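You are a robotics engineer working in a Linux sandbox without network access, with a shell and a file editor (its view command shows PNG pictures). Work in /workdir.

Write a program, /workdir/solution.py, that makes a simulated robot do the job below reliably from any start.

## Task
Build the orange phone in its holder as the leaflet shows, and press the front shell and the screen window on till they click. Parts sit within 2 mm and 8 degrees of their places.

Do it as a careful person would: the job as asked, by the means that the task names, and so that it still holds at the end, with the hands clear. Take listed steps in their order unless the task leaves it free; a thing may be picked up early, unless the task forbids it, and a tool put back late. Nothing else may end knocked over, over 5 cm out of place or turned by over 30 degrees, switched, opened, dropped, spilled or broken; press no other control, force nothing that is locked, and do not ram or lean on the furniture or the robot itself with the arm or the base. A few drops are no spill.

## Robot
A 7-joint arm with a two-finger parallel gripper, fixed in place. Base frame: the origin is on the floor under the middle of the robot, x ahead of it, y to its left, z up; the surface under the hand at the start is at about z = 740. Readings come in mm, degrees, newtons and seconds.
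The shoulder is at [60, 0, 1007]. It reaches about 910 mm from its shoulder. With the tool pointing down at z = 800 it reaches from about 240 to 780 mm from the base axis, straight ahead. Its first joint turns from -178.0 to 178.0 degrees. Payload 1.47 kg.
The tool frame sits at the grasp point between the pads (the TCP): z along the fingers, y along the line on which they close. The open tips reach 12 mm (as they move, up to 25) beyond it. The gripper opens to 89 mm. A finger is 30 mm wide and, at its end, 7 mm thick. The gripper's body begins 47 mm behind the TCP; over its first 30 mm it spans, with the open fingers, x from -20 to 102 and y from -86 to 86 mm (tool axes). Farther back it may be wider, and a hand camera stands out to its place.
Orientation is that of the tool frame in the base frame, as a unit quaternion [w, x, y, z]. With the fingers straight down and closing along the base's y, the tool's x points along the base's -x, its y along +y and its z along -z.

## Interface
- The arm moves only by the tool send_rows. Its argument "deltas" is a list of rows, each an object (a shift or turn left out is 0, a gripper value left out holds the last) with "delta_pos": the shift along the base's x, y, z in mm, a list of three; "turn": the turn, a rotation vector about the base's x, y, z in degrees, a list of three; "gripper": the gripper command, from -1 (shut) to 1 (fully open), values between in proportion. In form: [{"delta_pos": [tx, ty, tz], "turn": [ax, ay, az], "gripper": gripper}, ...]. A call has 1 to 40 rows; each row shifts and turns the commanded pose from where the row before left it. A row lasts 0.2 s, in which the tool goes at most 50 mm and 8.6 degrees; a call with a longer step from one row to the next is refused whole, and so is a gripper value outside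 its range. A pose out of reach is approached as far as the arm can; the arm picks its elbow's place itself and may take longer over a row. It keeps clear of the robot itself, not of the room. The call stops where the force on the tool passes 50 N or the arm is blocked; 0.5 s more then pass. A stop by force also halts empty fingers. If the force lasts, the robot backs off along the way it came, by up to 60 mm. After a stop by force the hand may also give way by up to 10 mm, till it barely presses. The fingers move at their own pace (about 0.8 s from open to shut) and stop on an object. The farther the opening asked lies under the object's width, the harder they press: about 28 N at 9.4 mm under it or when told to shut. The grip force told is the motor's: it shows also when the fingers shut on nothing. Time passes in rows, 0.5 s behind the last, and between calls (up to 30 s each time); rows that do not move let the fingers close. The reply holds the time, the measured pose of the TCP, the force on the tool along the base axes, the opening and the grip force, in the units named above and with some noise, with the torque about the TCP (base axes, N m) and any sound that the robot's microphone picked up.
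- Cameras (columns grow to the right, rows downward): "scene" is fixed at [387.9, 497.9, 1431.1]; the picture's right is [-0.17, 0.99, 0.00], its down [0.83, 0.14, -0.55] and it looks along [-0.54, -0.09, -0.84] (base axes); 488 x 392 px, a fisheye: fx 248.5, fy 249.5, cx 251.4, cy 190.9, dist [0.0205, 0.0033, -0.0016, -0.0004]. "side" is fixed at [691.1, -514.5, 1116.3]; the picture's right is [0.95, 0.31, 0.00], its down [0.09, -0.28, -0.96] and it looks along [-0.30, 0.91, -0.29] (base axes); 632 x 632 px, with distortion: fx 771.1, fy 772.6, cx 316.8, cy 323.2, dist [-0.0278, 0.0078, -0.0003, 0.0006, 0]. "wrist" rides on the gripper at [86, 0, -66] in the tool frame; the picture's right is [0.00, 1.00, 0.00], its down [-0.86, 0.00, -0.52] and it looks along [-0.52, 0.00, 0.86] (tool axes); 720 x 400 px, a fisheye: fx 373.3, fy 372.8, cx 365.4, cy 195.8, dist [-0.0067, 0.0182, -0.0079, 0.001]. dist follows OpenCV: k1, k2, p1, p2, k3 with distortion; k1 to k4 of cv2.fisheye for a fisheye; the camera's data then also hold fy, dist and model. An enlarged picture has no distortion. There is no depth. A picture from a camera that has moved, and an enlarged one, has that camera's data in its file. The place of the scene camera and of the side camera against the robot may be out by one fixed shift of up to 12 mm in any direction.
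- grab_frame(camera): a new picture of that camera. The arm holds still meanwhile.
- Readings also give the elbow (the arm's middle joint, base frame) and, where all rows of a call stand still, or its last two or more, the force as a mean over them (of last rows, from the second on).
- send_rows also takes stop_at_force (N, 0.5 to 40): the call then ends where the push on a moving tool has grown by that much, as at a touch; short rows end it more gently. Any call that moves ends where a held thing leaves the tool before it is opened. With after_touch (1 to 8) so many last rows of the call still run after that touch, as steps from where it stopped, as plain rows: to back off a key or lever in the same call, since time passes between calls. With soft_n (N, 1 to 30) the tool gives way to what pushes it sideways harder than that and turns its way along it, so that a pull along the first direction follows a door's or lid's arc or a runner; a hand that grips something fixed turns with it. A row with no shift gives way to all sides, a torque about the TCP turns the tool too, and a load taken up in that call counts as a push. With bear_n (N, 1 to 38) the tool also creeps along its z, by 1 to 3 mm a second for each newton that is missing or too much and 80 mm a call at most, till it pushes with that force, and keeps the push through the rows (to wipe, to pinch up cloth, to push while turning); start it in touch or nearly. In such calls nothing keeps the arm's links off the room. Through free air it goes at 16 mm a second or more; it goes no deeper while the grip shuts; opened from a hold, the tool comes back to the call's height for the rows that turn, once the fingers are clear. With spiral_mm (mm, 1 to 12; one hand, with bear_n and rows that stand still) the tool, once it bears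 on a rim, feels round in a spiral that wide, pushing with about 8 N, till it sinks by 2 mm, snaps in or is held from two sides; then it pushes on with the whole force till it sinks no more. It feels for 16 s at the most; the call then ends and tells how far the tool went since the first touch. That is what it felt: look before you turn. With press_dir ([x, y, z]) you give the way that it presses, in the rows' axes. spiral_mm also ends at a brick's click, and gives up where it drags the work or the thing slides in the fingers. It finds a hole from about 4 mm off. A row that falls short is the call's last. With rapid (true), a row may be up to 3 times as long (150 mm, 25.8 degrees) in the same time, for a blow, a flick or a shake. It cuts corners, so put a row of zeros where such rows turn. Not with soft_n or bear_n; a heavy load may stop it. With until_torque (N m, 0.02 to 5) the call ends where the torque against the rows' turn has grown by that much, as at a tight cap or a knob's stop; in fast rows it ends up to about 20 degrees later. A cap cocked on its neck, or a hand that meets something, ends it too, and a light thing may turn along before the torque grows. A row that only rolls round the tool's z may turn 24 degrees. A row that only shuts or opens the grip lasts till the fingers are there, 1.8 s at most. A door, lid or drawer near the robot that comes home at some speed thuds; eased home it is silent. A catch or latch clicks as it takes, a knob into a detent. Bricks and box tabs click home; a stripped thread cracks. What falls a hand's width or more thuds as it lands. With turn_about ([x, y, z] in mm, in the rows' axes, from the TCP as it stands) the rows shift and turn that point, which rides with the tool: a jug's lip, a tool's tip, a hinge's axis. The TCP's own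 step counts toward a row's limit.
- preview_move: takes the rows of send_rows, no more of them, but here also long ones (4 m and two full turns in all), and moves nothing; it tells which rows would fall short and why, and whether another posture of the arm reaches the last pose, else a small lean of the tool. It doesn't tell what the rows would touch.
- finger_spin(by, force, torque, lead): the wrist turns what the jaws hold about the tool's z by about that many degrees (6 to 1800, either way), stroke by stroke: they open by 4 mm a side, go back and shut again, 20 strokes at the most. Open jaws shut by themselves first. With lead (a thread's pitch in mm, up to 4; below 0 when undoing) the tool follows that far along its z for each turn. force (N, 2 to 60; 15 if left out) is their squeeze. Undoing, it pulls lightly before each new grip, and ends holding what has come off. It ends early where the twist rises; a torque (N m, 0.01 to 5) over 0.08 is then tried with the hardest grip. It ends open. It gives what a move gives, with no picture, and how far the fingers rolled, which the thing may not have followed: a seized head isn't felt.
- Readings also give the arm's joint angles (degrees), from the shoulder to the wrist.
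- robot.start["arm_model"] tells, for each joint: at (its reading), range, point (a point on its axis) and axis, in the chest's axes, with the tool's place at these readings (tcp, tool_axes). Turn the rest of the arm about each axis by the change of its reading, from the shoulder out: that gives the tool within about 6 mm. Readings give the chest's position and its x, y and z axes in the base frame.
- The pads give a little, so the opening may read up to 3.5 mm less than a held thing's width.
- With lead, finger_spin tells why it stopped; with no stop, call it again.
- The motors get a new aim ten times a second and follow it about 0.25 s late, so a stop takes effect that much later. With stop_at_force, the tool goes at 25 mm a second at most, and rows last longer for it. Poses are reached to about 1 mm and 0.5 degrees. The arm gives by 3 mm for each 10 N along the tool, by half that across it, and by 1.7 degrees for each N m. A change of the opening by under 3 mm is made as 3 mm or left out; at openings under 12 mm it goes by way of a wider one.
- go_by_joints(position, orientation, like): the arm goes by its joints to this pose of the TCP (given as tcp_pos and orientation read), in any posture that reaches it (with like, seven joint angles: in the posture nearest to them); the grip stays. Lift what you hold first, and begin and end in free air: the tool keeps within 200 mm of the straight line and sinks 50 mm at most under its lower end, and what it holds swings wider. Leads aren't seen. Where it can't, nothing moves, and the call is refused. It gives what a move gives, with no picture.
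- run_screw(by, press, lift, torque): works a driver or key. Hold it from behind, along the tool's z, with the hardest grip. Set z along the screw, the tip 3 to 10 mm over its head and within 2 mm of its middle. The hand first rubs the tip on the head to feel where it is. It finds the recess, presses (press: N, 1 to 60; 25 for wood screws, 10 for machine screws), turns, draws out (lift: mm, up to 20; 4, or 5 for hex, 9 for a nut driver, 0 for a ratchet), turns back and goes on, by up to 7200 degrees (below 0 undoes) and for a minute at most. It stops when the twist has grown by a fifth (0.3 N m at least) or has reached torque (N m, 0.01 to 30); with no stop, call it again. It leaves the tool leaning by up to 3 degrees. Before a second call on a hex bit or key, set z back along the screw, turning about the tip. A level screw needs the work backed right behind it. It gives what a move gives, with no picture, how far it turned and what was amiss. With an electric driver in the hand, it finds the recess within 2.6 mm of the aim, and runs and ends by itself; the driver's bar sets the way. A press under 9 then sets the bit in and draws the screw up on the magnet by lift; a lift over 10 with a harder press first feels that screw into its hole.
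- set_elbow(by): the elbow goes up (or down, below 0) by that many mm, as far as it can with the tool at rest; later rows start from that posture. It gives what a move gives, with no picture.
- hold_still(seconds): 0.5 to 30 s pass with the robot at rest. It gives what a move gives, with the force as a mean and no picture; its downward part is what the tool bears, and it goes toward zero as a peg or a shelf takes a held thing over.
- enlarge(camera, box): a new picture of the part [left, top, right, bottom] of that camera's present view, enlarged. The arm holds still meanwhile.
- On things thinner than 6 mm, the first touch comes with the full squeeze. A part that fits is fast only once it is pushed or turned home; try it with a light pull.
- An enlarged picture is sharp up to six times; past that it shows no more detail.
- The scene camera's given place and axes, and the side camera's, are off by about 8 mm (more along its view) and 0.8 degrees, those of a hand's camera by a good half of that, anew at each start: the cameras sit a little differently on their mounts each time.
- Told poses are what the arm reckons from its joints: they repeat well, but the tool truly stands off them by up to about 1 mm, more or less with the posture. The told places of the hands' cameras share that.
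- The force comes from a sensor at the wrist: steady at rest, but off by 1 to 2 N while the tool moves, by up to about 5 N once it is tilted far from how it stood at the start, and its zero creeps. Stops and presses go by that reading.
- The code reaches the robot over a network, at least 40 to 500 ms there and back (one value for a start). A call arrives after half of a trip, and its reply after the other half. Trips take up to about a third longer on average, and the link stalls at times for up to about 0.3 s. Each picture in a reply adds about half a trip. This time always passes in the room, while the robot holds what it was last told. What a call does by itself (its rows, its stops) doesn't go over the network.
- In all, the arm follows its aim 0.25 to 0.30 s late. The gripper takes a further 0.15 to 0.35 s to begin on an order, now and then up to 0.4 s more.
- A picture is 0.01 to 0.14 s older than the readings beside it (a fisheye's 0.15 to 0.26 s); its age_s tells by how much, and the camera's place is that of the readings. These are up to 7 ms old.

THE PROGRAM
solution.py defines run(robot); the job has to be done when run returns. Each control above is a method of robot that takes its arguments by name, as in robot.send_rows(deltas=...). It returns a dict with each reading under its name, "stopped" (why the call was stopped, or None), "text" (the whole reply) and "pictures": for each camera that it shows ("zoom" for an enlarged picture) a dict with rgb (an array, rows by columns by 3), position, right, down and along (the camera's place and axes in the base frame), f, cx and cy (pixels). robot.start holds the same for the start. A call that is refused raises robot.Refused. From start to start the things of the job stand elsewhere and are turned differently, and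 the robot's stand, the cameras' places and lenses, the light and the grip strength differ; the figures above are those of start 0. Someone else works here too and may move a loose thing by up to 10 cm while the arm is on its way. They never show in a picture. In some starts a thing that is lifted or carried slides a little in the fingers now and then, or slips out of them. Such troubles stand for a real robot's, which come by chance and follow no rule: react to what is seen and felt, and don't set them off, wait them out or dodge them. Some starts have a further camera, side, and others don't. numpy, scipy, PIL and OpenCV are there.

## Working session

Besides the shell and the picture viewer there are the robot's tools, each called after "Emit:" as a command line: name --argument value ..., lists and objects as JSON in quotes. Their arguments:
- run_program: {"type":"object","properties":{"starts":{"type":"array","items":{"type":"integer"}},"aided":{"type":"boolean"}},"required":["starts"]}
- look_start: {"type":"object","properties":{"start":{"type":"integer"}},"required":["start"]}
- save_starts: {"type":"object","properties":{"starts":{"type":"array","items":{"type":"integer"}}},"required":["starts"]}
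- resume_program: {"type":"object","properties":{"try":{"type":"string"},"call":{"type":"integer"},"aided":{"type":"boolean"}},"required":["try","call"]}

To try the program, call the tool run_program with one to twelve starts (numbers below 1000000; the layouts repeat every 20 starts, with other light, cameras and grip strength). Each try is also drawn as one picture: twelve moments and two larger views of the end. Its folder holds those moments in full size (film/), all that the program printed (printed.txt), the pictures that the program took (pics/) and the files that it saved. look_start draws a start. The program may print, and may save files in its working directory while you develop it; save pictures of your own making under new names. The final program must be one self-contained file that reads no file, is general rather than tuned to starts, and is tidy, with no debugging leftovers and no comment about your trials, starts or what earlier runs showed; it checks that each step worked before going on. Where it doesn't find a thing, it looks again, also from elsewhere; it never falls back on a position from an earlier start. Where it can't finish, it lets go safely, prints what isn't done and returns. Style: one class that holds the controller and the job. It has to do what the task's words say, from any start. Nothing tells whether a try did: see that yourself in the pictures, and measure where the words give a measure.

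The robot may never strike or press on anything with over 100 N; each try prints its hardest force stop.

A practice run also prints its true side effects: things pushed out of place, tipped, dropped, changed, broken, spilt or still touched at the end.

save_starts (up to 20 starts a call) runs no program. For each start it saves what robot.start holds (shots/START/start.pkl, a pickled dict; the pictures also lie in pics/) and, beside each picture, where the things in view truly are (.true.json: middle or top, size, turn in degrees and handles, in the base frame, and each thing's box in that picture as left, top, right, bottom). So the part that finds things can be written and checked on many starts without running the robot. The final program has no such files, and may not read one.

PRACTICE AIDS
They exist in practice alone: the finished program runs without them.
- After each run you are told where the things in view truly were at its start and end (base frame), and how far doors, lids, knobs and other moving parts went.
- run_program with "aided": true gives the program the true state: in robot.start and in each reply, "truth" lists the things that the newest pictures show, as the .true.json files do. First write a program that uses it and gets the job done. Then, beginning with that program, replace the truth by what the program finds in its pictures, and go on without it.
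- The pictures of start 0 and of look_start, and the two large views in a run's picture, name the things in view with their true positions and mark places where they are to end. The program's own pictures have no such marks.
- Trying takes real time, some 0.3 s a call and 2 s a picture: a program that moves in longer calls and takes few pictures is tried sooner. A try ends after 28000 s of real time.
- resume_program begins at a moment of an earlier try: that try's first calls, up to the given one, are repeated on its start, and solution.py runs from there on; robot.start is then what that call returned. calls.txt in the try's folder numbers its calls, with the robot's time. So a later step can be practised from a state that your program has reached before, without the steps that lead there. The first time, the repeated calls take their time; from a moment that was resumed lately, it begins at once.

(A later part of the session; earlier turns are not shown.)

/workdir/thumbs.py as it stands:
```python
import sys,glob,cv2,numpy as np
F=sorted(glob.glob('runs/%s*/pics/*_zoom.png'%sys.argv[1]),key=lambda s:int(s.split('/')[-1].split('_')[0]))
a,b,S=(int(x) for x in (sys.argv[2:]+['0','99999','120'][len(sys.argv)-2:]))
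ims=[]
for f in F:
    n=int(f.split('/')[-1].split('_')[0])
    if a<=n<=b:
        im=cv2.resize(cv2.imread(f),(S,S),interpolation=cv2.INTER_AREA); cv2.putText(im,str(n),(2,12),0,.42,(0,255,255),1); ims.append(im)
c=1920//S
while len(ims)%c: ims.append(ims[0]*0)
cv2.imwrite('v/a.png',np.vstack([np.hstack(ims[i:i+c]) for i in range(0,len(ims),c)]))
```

```bash
cd /workdir; sed -n 1,620p solution.py
```

```text
"""Builds the orange phone in its holder, part by part as the leaflet shows.

Lengths are in mm and angles in degrees. Poses are 4 x 4 matrices. Every part has its origin in the
middle of its underside, with y toward the earpiece end of the phone and z up.
"""
import re
from functools import lru_cache
from itertools import islice, product

import cv2
import numpy as np
from scipy.ndimage import gaussian_filter1d, median_filter
from scipy.optimize import least_squares, linprog
from scipy.spatial.transform import Rotation

SHOULDER = (60, 0, 1007)
TABLE = 740.0
MAT_TOP, HOLDER_TOP, POST_TOP = TABLE + 6, TABLE + 10, TABLE + 13

MAT, WOOD, ORANGE, GREEN = (70, 110, 150), (110, 80, 55), (200, 105, 55), (60, 110, 70)
BLACK, KEY, GREY, SILVER, GOLD = (50, 50, 50), (85, 85, 85), (140, 140, 135), (205, 200, 190), (215, 175, 80)

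# Cues: how the colour changes from just outside an outline to just inside it.
LIGHTER, DARKER = (.33, .33, .33), (-.33, -.33, -.33)
WARMER, COOLER, REDDER = (.5, 0, -.5), (-.5, 0, .5), (1, 0, 0)
LESS_BLUE, MORE_GREEN, GREENER, PALER, ANY = (0, 0, -1), (0, 1, 0), (-.6, .5, -.6), (.4, 0, .6), (0, 0, 0)


def face(x, y, width, length, height, colour, cue, foot=None, corner=.6, wheel=False):
    """A patch of a part as seen from above; a length of 0 makes it a disc, and a wheel is a disc on its rim.

    Its outline shows at `height`, and at `foot` on the side that faces the camera. Without a cue
    the outline is not measured.
    """
    return dict(x=x, y=y, width=width, length=length, height=height, colour=colour, cue=cue,
                foot=height if foot is None else foot, corner=corner, wheel=wheel)


HOUSING_POCKETS = {
    'cell': (0, -14, 38, 56), 'motor': (16, 27, 8, 16), 'ringer': (-12, 28, 20, 0),
    'earphone connector': (-19, 47.5, 8, 13), 'camera': (2, 47, 10, 10),
    'left diode': (-11, 60, 9, 9), 'right diode': (11, 60, 9, 9),
    'mouthpiece': (11, -60.3, 8, 0), 'charging connector': (-7, -60.3, 13, 8), 'aerial': (0, -49, 44, 8)}
BOARD_POCKETS = {'earpiece': (0, 58.5, 15, 7), 'screen': (0, 24, 44, 56),
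                 'number pad': (0, -43.5, 44, 37), 'call keys': (0, -14.5, 44, 16)}
HOLDER_STOPS = ([(x, y, 7.92, 19.9) for x in (-33.3, 33.3) for y in (-48, 48)]
                + [(0, y, 29.9, 7.92) for y in (-72.3, 72.3)])
CONTACTS = [face(x, y, 6.05, 0, 1.1, SILVER, LIGHTER) for x in (-14, 0, 14) for y in (-56.5, -47.85, -39.2, -30.55, -14.5)]
DIODE = [face(0, 0, 9, 9, 4.1, SILVER, ANY, corner=.9), face(0, 0, 6.5, 0, 4.6, GOLD, LESS_BLUE, 4.2)]

FACES = {
    'holder': [face(0, 0, 82, 160, 0, SILVER, None)]
    + [face(*stop, 3.3, BLACK, DARKER, 0, 1) for stop in HOLDER_STOPS],
    'housing': [face(0, 0, 58, 136, 6, ORANGE, WARMER, 0, 6), face(0, 0, 54.4, 132.4, 4, GREY, COOLER, 6, 10)]
    + [face(x, y, w + .7, l and l + .7, 4, ORANGE, LESS_BLUE, corner=.8) for x, y, w, l in HOUSING_POCKETS.values()]
    + [face(x, y, 8, 9, 8.4, ORANGE, None) for x in (-22.5, 22.5) for y in (-62, 62)],
    'cell': [face(0, 0, 37.7, 55.7, 6, SILVER, REDDER, 0, .9), face(0, 19.7, 38, 16.6, 6, (55, 90, 165), None),
             face(0, 18.5, 27, 5.5, 6, (150, 165, 200), None), face(0, -17, 24, 8, 6, GREY, None)]
    + [face(0, y, 27, 3.6, 6, GREY, None) for y in (3.7, -2.4)]
    + [face(x, 26.3, 3, 3, 6, GOLD, WARMER, corner=.4) for x in (-12, -7, -2)],
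    'motor': [face(0, 0, 8, 16, 5.5, (50, 95, 165), (-1, 0, .3), 0, .9), face(0, 0, 5, 7, 5.9, SILVER, REDDER, corner=.4)],
    'ringer': [face(0, 0, 20, 0, 3.6, BLACK, LESS_BLUE, 0), face(0, 0, 15.1, 0, 5.8, SILVER, LIGHTER)],
    'earphone connector': [face(0, 0, 8, 13, 5.5, (75, 145, 85), (0, .5, -.5), 0, .9),
                           face(0, 0, 2, 9, 5.9, GOLD, REDDER, corner=.4)],
    'camera': [face(0, 0, 10, 10, 5.5, BLACK, LESS_BLUE, 0, .9), face(0, 0, 7, 7, 5.9, GOLD, REDDER, corner=.4)],
    'left diode': DIODE,
    'right diode': DIODE,
    'mouthpiece': [face(0, 0, 8, 0, 5.7, (175, 60, 55), WARMER, 0), face(0, 0, 4.5, 0, 5.9, GOLD, MORE_GREEN)],
    'charging connector': [face(0, 0, 12.7, 7.7, 5.5, SILVER, REDDER, 0, .9)]
    + [face(x, 0, 1.35, 3.1, 5.9, BLACK, DARKER, corner=.3) for x in (-3.15, 3.15)],
    'aerial': [face(0, 0, 44, 8, 5.5, (205, 160, 60), WARMER, 0, .9)]
    + [face(0, y, 36.2, 1.3, 5.9, ORANGE, (.3, -1, 0), corner=.3) for y in (-2, 2)],
    'board': [face(0, 0, 50, 127, 3, GREEN, GREENER, 0, 3)]
    + [face(x, y, w + .7, l + .7, 3, GREEN, ANY, corner=1.5) for x, y, w, l in BOARD_POCKETS.values()]
    + CONTACTS + [face(x, 60, 3.25, 0, 3, BLACK, ANY) for x in (-21.5, 21.5)],
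    'contacts': [face(0, 0, 50, 127, 3, GREEN, None)] + CONTACTS,
    'earpiece': [face(0, 0, 15, 7, 3.6, GREY, REDDER, 0, .9), face(0, 0, 11, 3.6, 3.8, BLACK, DARKER, corner=.4)],
    'screen': [face(0, 0, 43.25, 55.3, 4, SILVER, REDDER), face(0, 0, 40.75, 51.6, 4, BLACK, DARKER)],
    'number pad': [face(0, 0, 44, 37, 2.1, GREY, REDDER, 0, 1.5), face(0, 0, 41.45, 34.4, 7.4, KEY, DARKER, 2.4, 2.5)]
    + [face(x, y, 2.5, 4, 7.4, SILVER, None) for x in (-14, 0, 14) for y in (-13, -4.3, 4.3, 13)]
    + [face(x, 0, .7, 34.6, 7.4, BLACK, DARKER, corner=.35) for x in (-7.05, 7.05)]
    + [face(0, y, 41.6, .7, 7.4, BLACK, DARKER, corner=.35) for y in (-8.8, 0, 8.8)],
    'call keys': [face(0, 0, 44, 16, 2.1, GREY, REDDER, 0, 1.5), face(0, 0, 41.45, 13.4, 7.4, KEY, DARKER, 2.4, 2.5),
                  face(-2.1, 0, 4.3, 0, 7.4, SILVER, LIGHTER), face(-2.1, 0, 2.6, 0, 7.4, KEY, DARKER),
                  face(2.3, 0, 3.4, 4.2, 7.4, GREY, None), face(-14, 0, 9, 2.6, 7.4, (85, 140, 95), None),
                  face(14, 0, 9, 2.6, 7.4, (160, 90, 85), None)]
    + [face(x, 0, .7, 11, 7.4, BLACK, DARKER, corner=.35) for x in (-7.05, 7.05)],
    'shell': [face(0, 0, 57.8, 135.8, 9.9, BLACK, LESS_BLUE, 0, 7), face(0, 24, 53, 59.4, 11.05, ORANGE, WARMER, 9.9, 3),
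              face(0, 24, 48, 56.8, 9.9, BLACK, COOLER, 11.05, 1.5)]
    + [face(0, y, w, l, 9.9, MAT, None) for y, w, l in ((-43.5, 42.8, 35.85), (-14.5, 42.8, 14.9), (24, 39.85, 49.85))]
    + [face(0, y, 12, .7, 9.9, SILVER, LIGHTER, corner=.3) for y in (58, 59.6, 61.2)],
    'window': [face(0, 0, 46.8, 55.9, 1, (115, 128, 145), PALER, 0)],
}


def size_of(faces):
    height = 6 if faces is DIODE else round(max(f['height'] for f in faces))
    return faces[0]['width'], faces[0]['length'] or faces[0]['width'], height


def tumbled(name):
    """The looks of a stray part on any ground: top up and, if it is small, on its back, a side or an end.

    A plain face has its longer side along x.
    """
    body, *marks = FACES[name]
    looks = {(name, 'top'): [body if body['cue'] is PALER else {**body, 'cue': ANY}, *marks]}
    long, short = sorted(size_of(FACES[name])[:2], reverse=True)
    thick = max(f['height'] for f in FACES[name]) - .2
    if short < 30:
        sides = {'back': (long, short * bool(body['length']), thick), 'side': (long, thick, short)}
        if short < long < 20:
            sides['end'] = short, thick, long
        looks.update({(name, side): [face(0, 0, *size, body['colour'], ANY, 0, .9)] for side, size in sides.items()})
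    return looks


LOOKS = {name: tumbled(name) for name in FACES}
LOOKS['ringer']['ringer', 'side'] = [face(0, 0, 20, 5.8, 20, BLACK, None), face(0, .8, 20, 4.2, 10, BLACK, ANY, wheel=True),
                                     face(0, -2, 12.5, 1.4, 16, SILVER, REDDER, corner=.5)]
FACES.update({look: faces for looks in LOOKS.values() for look, faces in looks.items()})
SIZES = {name: size_of(faces) for name, faces in FACES.items()}

# Solid blocks (x, y, width, length, bottom, top) of the things that aren't simply a box.
BLOCKS = {
    'holder': [(0, 0, 82, 160, -10, 0)] + [(*stop, 0, 3.3) for stop in HOLDER_STOPS],
    'housing': [(0, 0, 58, 136, 0, 4)]
    + [block for s in (-1, 1) for block in (
        (28.1 * s, 0, 1.8, 136, 0, 6), (0, 67.1 * s, 58, 1.8, 0, 6), (22.5 * s, 62, 8, 9, 0, 8.4),
        (22.5 * s, -62, 8, 9, 0, 8.4), (21.5 * s, 60, 2.4, 2.4, 0, 13), (26 * s, -60, 1.6, 6, 0, 12))],
    'number pad': [(0, 0, 44, 37, 0, 2.4), (0, 0, 41.45, 34.4, 0, 7.4)],
    'call keys': [(0, 0, 44, 16, 0, 2.4), (0, 0, 41.45, 13.4, 0, 7.4)],
    'shell': [(0, y, 58, length, 0, 9.9) for y, length in ((-64.7, 6.6), (-23.8, 3.6), (-4, 6.1), (58.45, 19.1))]
    + [block for s in (-1, 1) for block in ((25.2 * s, 0, 7.6, 136, 0, 9.9), (20.7 * s, 24, 1.6, 50, 0, 9.9),
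                                            (25.25 * s, 24, 2.5, 59.4, 0, 11.05), (0, 24 + 29.05 * s, 53, 1.3, 0, 11.05))],
}

# The leaflet's steps: what each part goes on, where it sits there, and the height of the edge it has to pass.
STEPS = {
    'housing': ('holder', (0, 0, 0), 3.3),
    **{name: ('housing', (*HOUSING_POCKETS[name][:2], 2), 4) for name in HOUSING_POCKETS},
    'board': ('housing', (0, 0, 8.4), 13),
    **{name: ('board', (*BOARD_POCKETS[name][:2], 1.1), 3) for name in BOARD_POCKETS},
    'shell': ('housing', (0, 0, 6), 13),
    'window': ('shell', (0, 24, 9.9), 13.05),
}

# How to hold a part: the hand's yaws against it and its leans in order of choice, the height of the fingertips on
# the part, and the top and width of what they pinch. A leaning hand holds by the fingers' lower corners, which
# keeps the fingers off the neighbours.
ACROSS, ALONG, STEEP, SHALLOW = (0, 180), (-90, 90), (25, 30, 35, 20), (10, 15, 20, 25, 30)
GRIPS = {
    'housing': (ACROSS, SHALLOW, 1.5, 6, 58),
    'cell': (ACROSS, (15, 20, 25, 30, 35), 3.4, 6, 38),
    'motor': (ACROSS, STEEP, 3.4, 5.7, 8),
    'ringer': ((-38,), (*STEEP, 39), 1.4, 3.6, 20),
    'earphone connector': (ACROSS, (30, 35, 25), 3.3, 5.7, 8),
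    'camera': (ACROSS, STEEP, 2.4, 5.7, 10),
    'left diode': (ALONG, (30, 25, 35), 1.9, 4.2, 9),
    'right diode': (ALONG, (30, 25, 35), 1.9, 4.2, 9),
    'mouthpiece': (ALONG, STEEP, 2.4, 5.7, 8),
    'charging connector': (ALONG, STEEP, 3.3, 5.7, 8),
    'aerial': (ACROSS, STEEP, 3.3, 5.7, 44),
    'board': (ACROSS, SHALLOW, -1.5, 3, 50),
    'earpiece': (ACROSS, STEEP, 1.4, 3.7, 15),
    'screen': (ACROSS, SHALLOW, 1.5, 4, 44),
    'number pad': (ACROSS, (15, 20, 25, 10), 3.6, 7.4, 41.6),
    'call keys': (ACROSS, (20, 25, 15), 3.6, 7.4, 41.6),
    'shell': (ACROSS, SHALLOW, 3, 9.9, 58),
    'window': (ACROSS, (0,), -2, 1, 46.8),
}

# These go in inner edge first, as the outer finger has to stay above the housing's rim.
TIPPED = {'left diode': 6.5, 'right diode': 6.5, 'mouthpiece': -6.5}

# Beside these, the fingertips have to be above the housing's rim before they open.
WIDE = ('cell', 'aerial')

# A part that is to be rolled onto its next face is taken at this lean.
ROLL_LEAN = 58

# How far the fingertips have to get below the top of a stray part for a sure grip.
FIRM_BITE = 2.3
CHART_GRAIN = .7

# How far the parts that carry others can shift and turn in their seats.
PLAY = {'housing': (.45, .4), 'board': (1.1, .8), 'shell': (.6, .4)}

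# In the housing, the board's contacts are the only marks on it that can't be taken for other edges.
MARKS = {'board': 'contacts'}

# Where a fingertip feels whether a part is down, if not in the middle of its top.
FEEL_AT = {'housing': (0, 0, 2), 'board': (0, 4, 1.1), 'number pad': (0, 0, 7.4), 'call keys': (0, 0, 7.4),
           'shell': (0, 9.3, 11.05)}
CLICKING = ('shell', 'window')
UNPROPPED = ('housing', 'shell')
COVERED = {'board': 'housing', 'shell': 'board'}
FELT_FLAT = ('screen', 'number pad', 'call keys', *CLICKING)
TURNS = (0, 180, 30, -30, 60, 90, -60, -90, 120, -120, 150, -150)
ATTEMPTS = 6

# How far each joint is to stay from the ends of its range. The first and the fourth keep the arm off its own base.
JOINT_MARGINS = np.array([19, 5, 5, 12, 5, 5, 8])

# Places in the holder's frame from above which the mats on its two sides are in view.
LOOKOUTS = [(-165, -110), (-165, 20), (165, 20), (165, -110)]
SPARE_LOOKOUTS = [(240, -40), (90, -40), (-90, -40), (-240, -40)]

# The leaflet stands behind the holder and leans back, and other people's things stand beyond the left mat.
# These corners of the hand have to stay clear of them.
LEAFLET_FOOT, LEAFLET_SLOPE, MATS_END, MATS_FRONT, CLUTTER_HEIGHT = 135, .36, -290, -150, 55
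HAND = [(x, s * y, z) for x, y, z in ((102, 30, -47), (102, 30, -77), (20, 86, -47), (-58, 35, -84), (-55, 55, -230))
        for s in (-1, 1)]


def pose(shift=(0, 0, 0), turn=(0, 0, 0)):
    matrix = np.eye(4)
    matrix[:3, :3] = Rotation.from_rotvec(turn, degrees=True).as_matrix()
    matrix[:3, 3] = shift
    return matrix


def shifted(matrix, shift):
    return pose(shift) @ matrix


def raised(matrix, height):
    return shifted(matrix, (0, 0, max(0, height - matrix[2, 3])))


def apply(matrix, points):
    return np.asarray(points, float) @ matrix[:3, :3].T + matrix[:3, 3]


def inverse(matrix):
    return np.linalg.inv(matrix)


def turn_of(matrix):
    return Rotation.from_matrix(matrix[:3, :3]).as_rotvec(degrees=True)


def yaw_of(matrix):
    return np.degrees(np.arctan2(matrix[1, 0], matrix[0, 0]))


def bearing_of(matrix):
    return np.degrees(np.arctan2(matrix[1, 3], matrix[0, 3] - SHOULDER[0]))


def distance(one, other):
    """How far apart two poses are, seen from above."""
    return np.linalg.norm(one[:2, 3] - other[:2, 3])


def attitude(yaw, lean):
    """Fingers down and leaning toward the camera's side, which at a yaw of 0 is +y."""
    down = np.eye(4)
    down[:3, :3] = [[0, 1, 0], [1, 0, 0], [0, 0, -1]]
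    return pose(turn=(0, 0, yaw)) @ pose(turn=(lean, 0, 0)) @ down


def lookout(bearing):
    """A tool pose high above the table, with the camera looking down."""
    return pose(SHOULDER, (0, 0, bearing - 90)) @ pose((0, 420, 95)) @ attitude(0, 30)


def tip_at(point, yaw, lean, opening):
    """The tool pose that puts the lowest place midway between the fingertips on a point."""
    tool = attitude(yaw, lean)
    return shifted(tool, np.asarray(point) - apply(tool, (-15 * np.sign(lean), 0, finger_reach(opening))))


def finger_reach(opening):
    """How far the fingertips stand beyond the TCP; they swing on links of 55 mm."""
    return np.sqrt(55 ** 2 - ((opening - 18) / 2) ** 2) - 29.95


def is_small(name):
    return min(SIZES[name][:2]) < 30


def is_round(name):
    return not FACES[name][0]['length']


def any_turn(name):
    return [0] if is_round(name) else range(-180, 180, 10 if max(SIZES[name]) < 25 else 6)


def blocks_of(name):
    width, length, height = SIZES[name]
    return BLOCKS.get(name, [(0, 0, width, length, 0, height)])


def underside(name, where):
    """Points spread over the underside of a part."""
    across, along = np.array(SIZES[name][:2]) / 2 - (1 if is_small(name) else 2.5)
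    return apply(where, [(x, y, 0) for x in np.linspace(-across, across, int(across) + 3)
                         for y in np.linspace(-along, along, int(along) + 3) if not is_round(name) or np.hypot(x, y) <= across])


def finger_blocks(opening):
    tip = finger_reach(opening)
    return [block for s in (-1, 1) for block in ((0, s * (opening / 2 + 3.5), 30, 7, tip - 22, tip),
                                                 (0, s * (opening / 2 + 14), 34, 28, -47, tip - 22))]
< truncated lines 307-348 >
...columns) / fine, (y + .5 - 2 * rows) / fine
    for f in FACES[name]:
        dx, dy = abs(x - f['x']), abs(y - f['y'])
        inside = (dx < f['width'] / 2) & (dy < f['length'] / 2) if f['length'] else np.hypot(dx, dy) < f['width'] / 2
        image[inside] = f['colour']
    return cv2.GaussianBlur(cv2.resize(image, (columns, rows), interpolation=cv2.INTER_AREA), (0, 0), .8)


def project(view, points):
    local = apply(inverse(view['camera']), points)
    flat = local[..., :2] / np.maximum(local[..., 2:], 1e-3)
    if view['fisheye'] is not None:
        radius = np.maximum(np.linalg.norm(flat, axis=-1, keepdims=True), 1e-9)
        angle = np.arctan(radius)
        flat = flat / radius * angle * np.polyval([*view['fisheye'][::-1], 1], angle ** 2)
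    return view['centre'] + view['focal'] * flat


def sample(image, pixels):
    pixels = pixels.astype(np.float32)
    return cv2.remap(np.float32(image), pixels[..., 0], pixels[..., 1], cv2.INTER_LINEAR, borderMode=cv2.BORDER_REPLICATE)


def in_picture(view, pixels, margin):
    return ((pixels > margin) & (pixels < np.array(view['image'].shape[1::-1]) - 1 - margin)).all(-1)


def hidden(points, eye, solids, grow=1.):
    """Which points lie behind one of the solids, each a pose with its blocks, as seen from the eye."""
    covered = np.zeros(len(points), bool)
    for where, blocks in solids:
        start, end = apply(inverse(where), points), apply(inverse(where), eye)
        ray = end - start + 1e-9
        for x, y, width, length, bottom, top in blocks:
            low = (np.array([x - width / 2 - grow, y - length / 2 - grow, bottom]) - start) / ray
            high = (np.array([x + width / 2 + grow, y + length / 2 + grow, top - .3]) - start) / ray
            covered |= np.maximum(np.minimum(low, high).max(1), 0) < np.minimum(np.maximum(low, high).min(1), 1)
    return covered


def is_mat(colours):
    return colours[..., 2] > 1.35 * colours[..., 0] + 8


def contrast(change, cues):
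    return np.where(cues.any(-1), (change * cues).sum(-1), np.linalg.norm(change, axis=-1) / 1.7)


def prepared(view, name):
    """A clear part shows by raising the weakest of the three colours, whatever it lies on."""
    if FACES[name][0]['cue'] is not PALER:
        return view
    return {**view, 'image': np.repeat((view['image'] * view['balance']).min(-1, keepdims=True), 3, -1)}


def find_edges(view, where, points, normals, cues, reach):
    """Looks across each outline sample for its edge: the pixel found, the normal and the edge's strength."""
    pixels = project(view, apply(where, points))
    along = project(view, apply(where, points + .1 * np.cross((0, 0, 1), normals))) - pixels
    along /= np.linalg.norm(along, axis=1, keepdims=True)
    across = along[:, ::-1] * (-1, 1)
    outward = project(view, apply(where, points + .1 * normals)) - pixels
    across *= np.sign((across * outward).sum(1, keepdims=True))
    steps = np.arange(-round(reach) - 4, round(reach) + 4.1, .5)
    line = pixels[:, None] + across[:, None] * steps[:, None]
    profile = np.mean([sample(view['image'], line + along[:, None] * k) for k in (-3, -1.5, 0, 1.5, 3)], axis=0)
    edge = contrast(-2 * gaussian_filter1d(profile, 2, axis=1, order=1), cues[:, None])
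    peaks = (edge >= np.roll(edge, 1, 1)) & (edge >= np.roll(edge, -1, 1))
    best = np.argmax((edge * peaks * np.exp(-.5 * (steps / reach) ** 2))[:, 8:-8], 1) + 8
    index = np.arange(len(best))
    before, strength, after = edge[index, best - 1], edge[index, best], edge[index, best + 1]
    offset = steps[best] + np.clip(.25 * (before - after) / np.minimum(before - 2 * strength + after, -1e-6), -.5, .5)
    return pixels + across * offset[:, None], across, strength * peaks[index, best]


def fit(view, name, guess, slack, solids=(), span=0., yaws=(0,)):
    """Fits a part's outlines to a picture. Returns its pose and the share of the outline that was found.

    `slack` is how far each of the three shifts and three turns may be off from the guess. `span` and
    `yaws` widen the first search; `solids` may hide the part.
    """
    view, outline, eye = prepared(view, name), outline_of(name), view['camera'][:3, 3]
    near = ((apply(inverse(guess), eye)[:2] - outline[:, :2]) * outline[:, 2:4]).sum(1) > 0
    points = np.c_[outline[:, :2], np.where(near, outline[:, 5], outline[:, 4])]
    placed = apply(guess, points)
    seen = in_picture(view, project(view, placed), 8) & ~hidden(placed, eye, solids)
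    seen &= ~hidden(placed, eye, [(guess, BLOCKS.get(name, []))], -.3)
    if seen.sum() < 12:
        return guess, 0.
    points, normals, cues = points[seen], np.c_[outline[seen, 2:4], np.zeros(seen.sum())], outline[seen, 6:9]
    pixel = np.linalg.norm(placed[seen] - eye, axis=1).mean() / view['focal'][0]
    grain = max(.3, 1.5 * pixel, span / 20)
    change = np.zeros(6)
    if span:
        soft = cv2.GaussianBlur(view['image'], (0, 0), max(.7, .5 * grain / pixel))
        ticks = np.arange(-round(span / grain), round(span / grain) + 1) * grain
        shifts = np.array([(x, y, 0) for x in ticks for y in ticks])
        few, best = slice(None, None, 1 + len(points) // 160), -np.inf
        for yaw in yaws:
            inside, outside = (sample(soft, project(view, apply(guess, apply(
                pose(turn=(0, 0, yaw)), points[few] + side * normals[few]) + shifts[:, None])))
                for side in (-grain, grain))
            score = np.tanh(contrast(inside - outside, cues[few]) / 30).mean(1) - np.hypot(*shifts.T[:2]) / span / 30
            if score.max() > best:
                best, change = score.max(), np.r_[shifts[score.argmax()], 0, 0, yaw]

    def moved(by):
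        return guess @ pose(by[:3], by[3:])

    stiffness = np.diag(1 / np.square(slack))
    for reach in np.maximum(np.array([2.5, 1.5, .8, .8]) * grain / pixel, 2):
        edges, across, strength = find_edges(view, moved(change), points, normals, cues, reach)

        def misses(by):
            return ((project(view, apply(moved(by), points)) - edges) * across).sum(1)

        slope = np.array([misses(change + 1e-3 * axis) - misses(change) for axis in np.eye(6)]).T * 1e3
        for _ in range(5):
            miss = misses(change)
            weight = np.tanh(np.maximum(strength, 0) / 4) ** 2 / (1 + (miss / max(.5, reach / 5)) ** 2)
            weighted = slope.T * weight
            change -= np.linalg.solve(weighted @ slope + stiffness, weighted @ miss + stiffness @ change)
    found = (abs(misses(change)) < max(1., .15 / pixel)) * np.tanh(np.maximum(strength, 0) / 3)
    inner = outline[seen, 9] > 0
    if inner.any() and not inner.all():
        # A part has to show its marks, and against the mat its outer outline too.
        around = sample(view['image'], project(view, apply(moved(change), points + 3 * normals))[None, ~inner])
        if name != 'holder' and is_mat(around).mean() > .5:
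            return moved(change), min(found.mean(), 2 * found[inner].mean(), 2 * found[~inner].mean())
        if is_small(name):
            return moved(change), min(found.mean(), 2 * found[inner].mean())
    return moved(change), found.mean()


def freedom(name, across, up, yaw, tilt=0):
    """The slack of a fit. A round part has no yaw to measure."""
    return np.maximum([across, across, up, tilt, tilt, yaw * (not is_round(name))], .01)


def fit_loosely(view, name, guess, solids, span, yaws):
    """Fits a part at the guessed height and tilt, or at others if that fits clearly better."""
    where, found = fit(view, name, guess, freedom(name, 5, 0, 5), solids, span, yaws)
    raised, found_raised = fit(view, name, where, freedom(name, 5, 5, 5), solids, 1.5)
    if found_raised > found + .1:
        where, found = raised, found_raised
    tilted, found_tilted = fit(view, name, where, freedom(name, 5, 5, 5, 8), solids, 2)
    return (tilted, found_tilted) if found_tilted > found + .15 else (where, found)


def fit_holder(view, guess, span):
    """Fits the holder while the camera's place on the hand, and so its distance from the holder, is in doubt."""
    ray = guess[:3, 3] - view['camera'][:3, 3]
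    fits = []
    for farther in (0, -6, 6, -12, 12, -18, 18, -24, 24):
        where = shifted(guess, farther * ray / np.linalg.norm(ray))
        for reach, yaws in ((span, (-3, -1.5, 0, 1.5, 3)), (2, (0,))):
            where, found = fit(view, 'holder', where, (10, 10, 10, 2, 2, 3), view['fingers'], reach, yaws)
        fits.append((where, found))
        if found > .95:
            break
    return max(fits, key=lambda item: item[1])


def crossing(eyes, points):
    """The point nearest to all the lines of sight from these eyes through these points."""
    rays = np.subtract(points, eyes)
    rays /= np.linalg.norm(rays, axis=1, keepdims=True)
    across = np.eye(3) - rays[:, :, None] * rays[:, None]
    return np.linalg.solve(across.sum(0), np.einsum('nij,nj->i', across, eyes))


def tints(image):
    """Two hues and a faint brightness, all zero on the mat, so that shadows and gloss count little."""
    def raw(colours):
        red, green, blue = np.moveaxis(np.float32(colours), -1, 0)
        total = red + green + blue
        return np.stack([(red - blue) / (total + 30), (green - (red + blue) / 2) / (total + 30), .1 * np.log(total + 30)], -1)

    return raw(image) - raw(MAT)


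def ground_point(eye, direction, height):
    return eye + direction * (height - eye[2]) / direction[2]


def spot(view, name, yaws, height):
    """Places in a picture that look like the part lying at that height, as (likeness, pose), best first."""
    grain = .7 if max(SIZES[name]) < 25 else 1.4
    template = template_of(name, grain)
    eye, top = view['camera'][:3, 3], height + np.median([f['height'] for f in FACES[name]])
    middle = ground_point(eye, view['camera'][:3, 2], top)
    ticks = np.arange(-view['field'], view['field'], grain)
    grid = np.stack([*np.meshgrid(ticks, ticks), np.zeros((len(ticks),) * 2)], -1)
    corner = np.array(template.shape[1::-1]) // 2
    found = []
    for yaw in yaws:
        plane = pose(middle, (0, 0, yaw))
        pixels = project(view, apply(plane, grid))
        plan = sample(view['image'], pixels) * view['balance']
        plan[~in_picture(view, pixels, 0)] = MAT
        pattern = cv2.matchTemplate(plan[..., 0], template[..., 0], cv2.TM_CCOEFF_NORMED)
        unlike = cv2.matchTemplate(tints(plan), tints(template), cv2.TM_SQDIFF) / np.square(tints(template)).sum()
        likeness = .45 * pattern + .55 * (1 - unlike)
        for _ in range(3):
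            _, best, _, at = cv2.minMaxLoc(likeness)
            found.append((best, plane @ pose((*ticks[at + corner], height - top))))
            cv2.circle(likeness, at, int(corner.min()), -1, -1)
    return sorted(found, key=lambda item: -item[0])


def arrivals(before, after, name, known):
    """Points at which something like the part has turned up between two pictures from one place, likeliest first.

    `known` holds the corners of the things that are known to have come or gone.
    """
    eye, grain, near = after['camera'][:3, 3], .5, np.ones((5, 5))
    ticks = np.arange(-after['field'], after['field'], grain)
    grid = np.stack([*np.meshgrid(ticks, ticks), np.zeros((len(ticks),) * 2)], -1)
    grid += ground_point(eye, after['camera'][:3, 2], HOLDER_TOP)
    plans, shown = [], True
    for view in (before, after):
        pixels = project(view, grid)
        plans.append(cv2.GaussianBlur(sample(view['image'], pixels) * after['balance'], (0, 0), .8))
        shown &= in_picture(view, pixels, 2)
    old, new = np.log(np.float32(plans) + 25)
    # The arm's shadow changes broad areas.
    window = int(2.5 * min(SIZES[name][:2]) + 24) // 4
    shade = median_filter((new - old)[4::8, 4::8], (window, window, 1))
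    new -= cv2.resize(shade, new.shape[:2])
    # What the earlier picture shows a millimetre away doesn't count as a change.
    change = np.linalg.norm(new - np.clip(new, cv2.erode(old, near), cv2.dilate(old, near)), axis=-1) * shown
    changed = (change > .13).astype(np.uint8)
    for corners in known:
        spots = np.array([ground_point(eye, corner - eye, HOLDER_TOP) for corner in corners]) - grid[0, 0]
        hull = cv2.convexHull(np.int32(spots[:, :2] / grain))
        cv2.polylines(cv2.fillConvexPoly(changed, hull, 0), [hull], True, 0, 7)
    changed = cv2.morphologyEx(changed, cv2.MORPH_OPEN, np.ones((3, 3)))
    count, labels = cv2.connectedComponents(cv2.morphologyEx(changed, cv2.MORPH_CLOSE, near))
    palette, area, found = tints([f['colour'] for f in FACES[name]]), np.prod(SIZES[name][:2]) / grain ** 2, []
    for blob in (labels == label for label in range(1, count)):
        unlike = np.linalg.norm(tints(plans[1][blob])[:, None] - palette, axis=-1).min(1)
        weight = change[blob] * np.exp(-(unlike / .16) ** 2)
        point = np.average(grid[blob], 0, weight + 1e-3)
        if blob.sum() < 5 * area and weight.sum() > area / 100 and not hidden(point[None], eye, after['fingers'], 3)[0]:
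            found.append((weight.sum() / max(area, blob.sum()), point))
    return [point for score, point in sorted(found, key=lambda item: -item[0]) if score > .04]


def stands_out(view, look, where):
    """The share of a look's outer outline that has the part's one colour inside and another outside."""
    outline = outline_of(look)
    outline = outline[outline[:, 9] == 0]
    inside, outside = (np.log(sample(view['image'], project(view, apply(where, np.c_[
        outline[:, :2] + side * outline[:, 2:4], outline[:, 4]]))[None])[0] * view['balance'] + 25) for side in (-.7, 1.2))
    colour = np.median(inside, axis=0)
    off = colour - np.log(np.add(FACES[look][0]['colour'], 25))
    likeness = np.clip(2.5 - abs(off.mean()) / .35 - np.linalg.norm(off - off.mean()) / .25, 0, 1)
    return likeness * np.mean(np.linalg.norm(outside - colour, axis=1) > .06 + 1.5 * np.linalg.norm(inside - colour, axis=1))


def askew(view, look, guess):
    """Poses round a guess at which a part's outlines match a picture: level ones near by, then any."""
    view, outline, eye = prepared(view, look), outline_of(look), view['camera'][:3, 3]
    outline = outline[::1 + len(outline) // 130]
    points, normals = outline[:, [0, 1, 4]], outline[:, 2:5] * (1, 1, 0)
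    grain = max(SIZES[look]) ** .6 / 10
    soft = cv2.GaussianBlur(view['image'], (0, 0), .6 * grain * view['focal'][0] / np.linalg.norm(guess[:3, 3] - eye))
    shifts = np.array([(x, y, 0) for x in range(-15, 16) for y in range(-15, 16)]) * 1.2 * grain
    offsets = (project(view, guess[:3, 3] + shifts) - project(view, guess[:3, 3]))[:, None]
    steepest, matches, plain = np.degrees(np.arctan2(25, SIZES[look][1::-1])), [], []
    for share, way in [(0, 0)] + [(share, np.radians(way)) for share in (.3, .65, 1) for way in range(0, 360, 45)]:
        tilt = share * steepest * (np.cos(way), np.sin(way))
        for yaw in range(-40, 41, 4):
```

```bash
cd /workdir; python thumbs.py 069_start1447 525 1200 160
```

```text
(no output)
```

View /workdir/v/a.png

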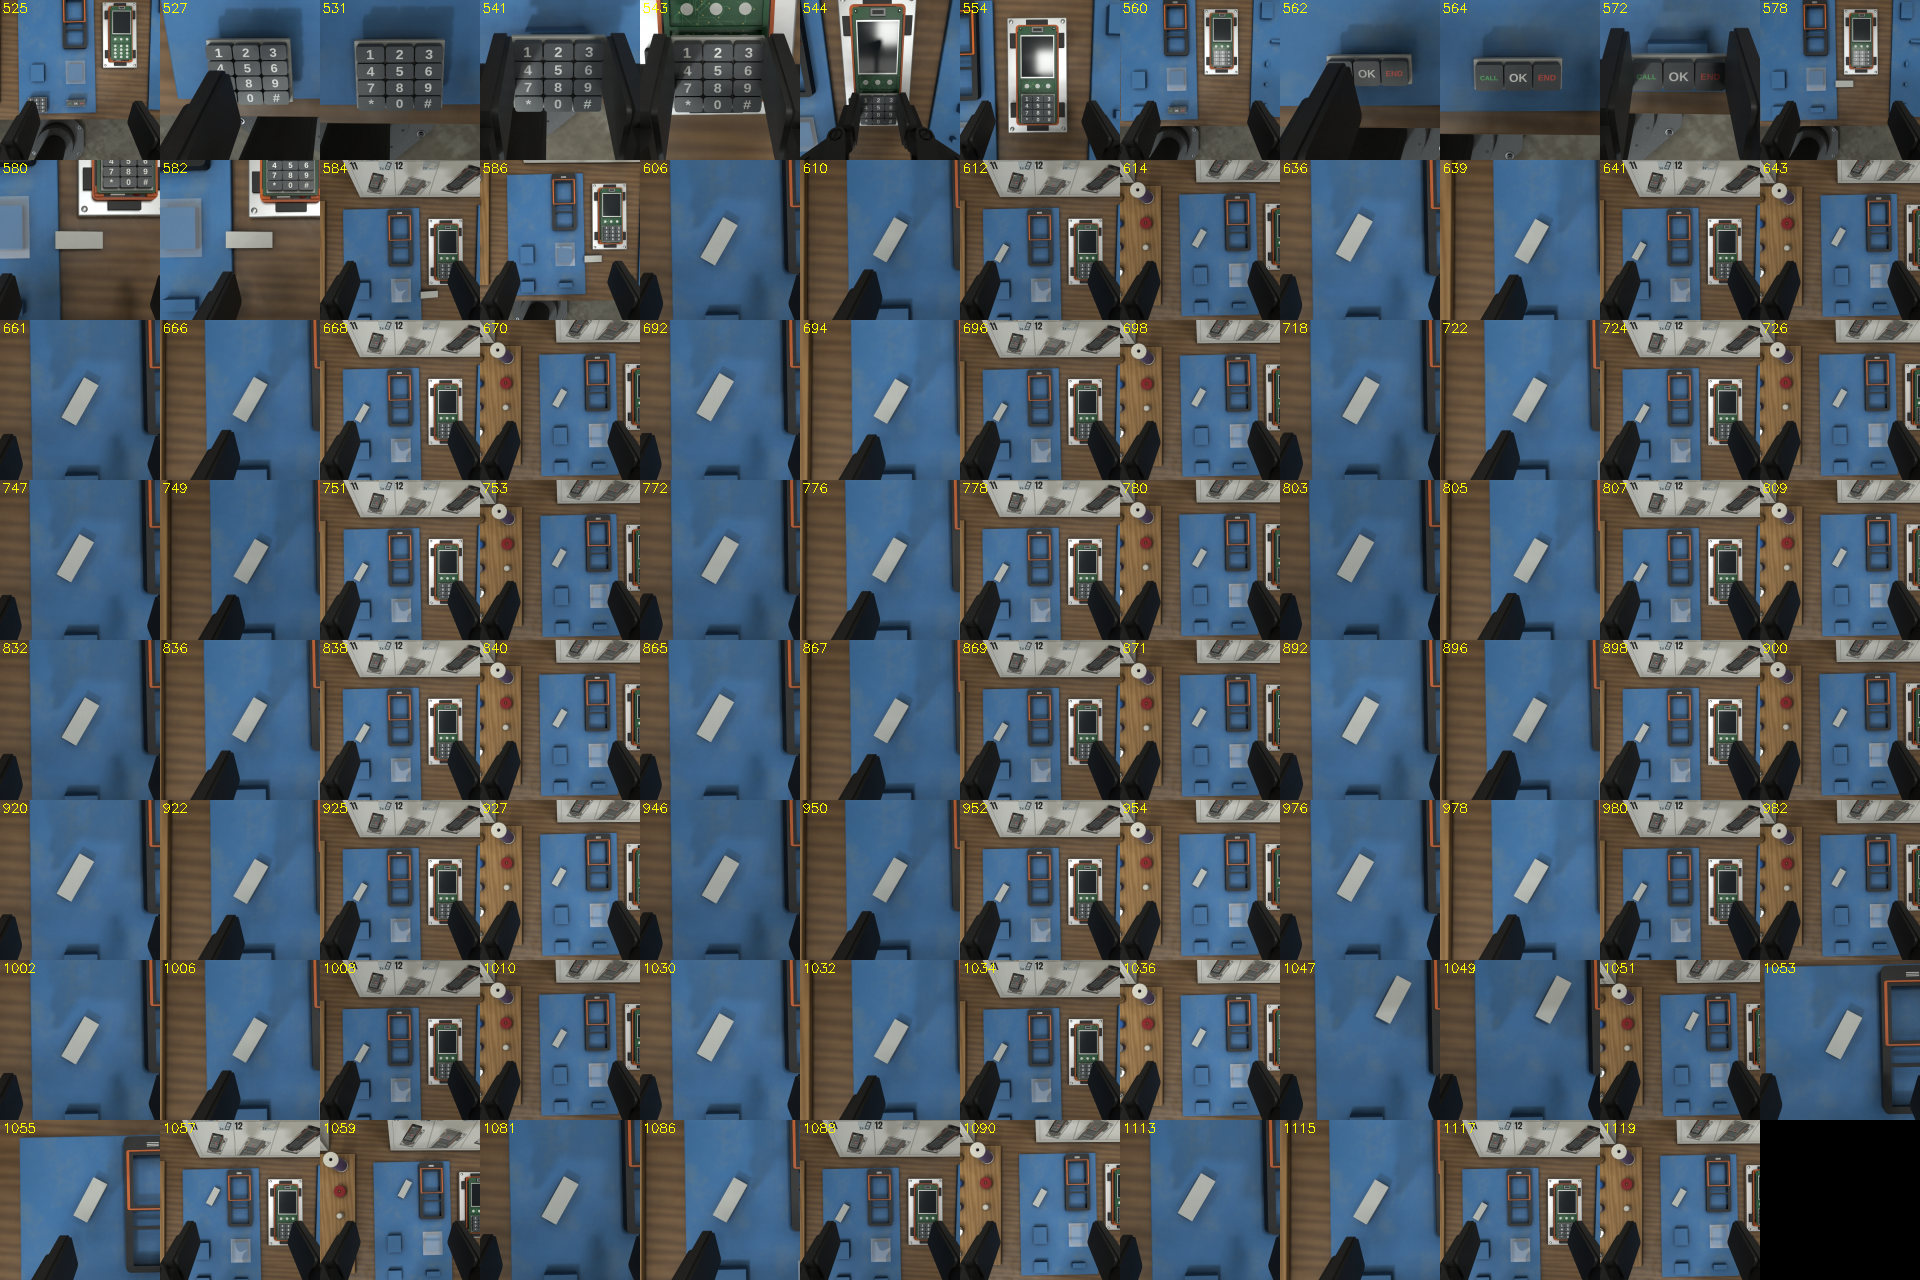

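```bash
cd /workdir; grep -n "    def " solution.py | tr '\n' ' ' | sed 's/ \+/ /g'; grep -n "ROLL_LEAN" solution.py
```

```text
454: def moved(by): 461: def misses(by): 521: def raw(colours): 635: def refined(where): 695: def __init__(self, robot): 721: def tool(self): 725: def force(self): 728: def rows(self, start, goal, step): 733: def move(self, *legs, opening=None, settle=0, **options): 756: def kinematics(self, joints): 768: def posture(self, goal, swivel=40): 788: def clear(self, tool, opening=89): 798: def reaches(self, tool, opening=89): 801: def swing(self, goal): 820: def unwind(self): 830: def route(self, start, goal, step): 839: def travel(self, goal, opening=None): 841: def go(): 854: def carry(self, goal): 858: def land(self, goal): 868: def touch(self, depth, fast=0): 876: def fingertip_height(self): 883: def told_camera(picture): 887: def view_of(self, picture, field=200): 895: def photo(self, points, margin=10): 906: def corners(self, name, where): 910: def viewpoint(self, point, yaw, lean, away): 916: def find_holder(self): 935: def calibrate(self): 943: def sight(span): 964: def solve_hand_eye(self, sights, touches): 968: def poses(x): 971: def misses(x): 979: def look_down(self, point, away): 985: def wide_photo(self): 990: def survey(self, places): 1000: def candidates(self, name, views, turns): 1014: def may_be(self, name, where): 1021: def take_stock(self): 1036: def squared(self, where): 1042: def inspect(self, name): 1069: def place(self, name): 1073: def seat(self, name): 1077: def built(self, without): 1081: def solids(self, view, without): 1085: def see_base(self, name, where): 1100: def note(self, name, where): 1106: def see_held(self, name): 1122: def grip(self, name, where): 1135: def presented(self, name, where): 1140: def holds(self):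 1143: def clear_height(self): 1148: def lift(self, height): 1151: def pick(self, name, where, view): 1176: def insert(self, name): 1183: def above(height, offset=(0, 0)): 1186: def miss(): 1232: def set_down(self): 1240: def release(self, room=4): 1251: def press(self): 1261: def feel(self, tip, point): 1266: def rub(self, toward, push=1., roll=0, radius=.8): 1273: def see_seated(self, view, name): 1277: def check(self, name): 1331: def note_way(self, start, end): 1335: def let_go_of(self, name, mishap): 1341: def relief(self, name, points): 1359: def resting(self, name, where, eye): 1368: def examine(self, name, guess, span): 1402: def taken(self, name, where): 1408: def leads(self, name): 1419: def traces(self, name, views): 1435: def bench(self, name): 1446: def track_shell(self): 1453: def on_bench(self, name, where): 1456: def map_round(self, name, where): 1462: def charted(self, points): 1466: def fingers_clear(self, tool, *openings): 1471: def free_grips(self, look, where, bite, rolls=False): 1498: def settled(self, look, where): 1508: def slides(self, look, where): 1533: def drag(self, look, where, skip): 1559: def handy(self, look, where): 1566: def laying(self, look, grip, roll, any_way): 1579: def rescue(self, look, where, skip): 1626: def sightings(self, name): 1636: def recover(self, name): 1663: def review(self, cover): 1677: def assemble(self, name): 1695: def build(self): 1709: def finish(self): 180:ROLL_LEAN = 58
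1479:        for lean, yaw, end, upright in [(ROLL_LEAN, 0, 0, 0), *ways] if rolls else ways:
1491:                            + 3 * abs(end) + 5 * abs(cant) - 5 * (lean == ROLL_LEAN))
1496:                yield inverse(where) @ tool, width, past_tipping * (lean == ROLL_LEAN)
1564:        return all(self.reaches(place @ tip_at((0, 0, height), 0, ROLL_LEAN, 20), 28) for place in places for height in (0, 30))
```

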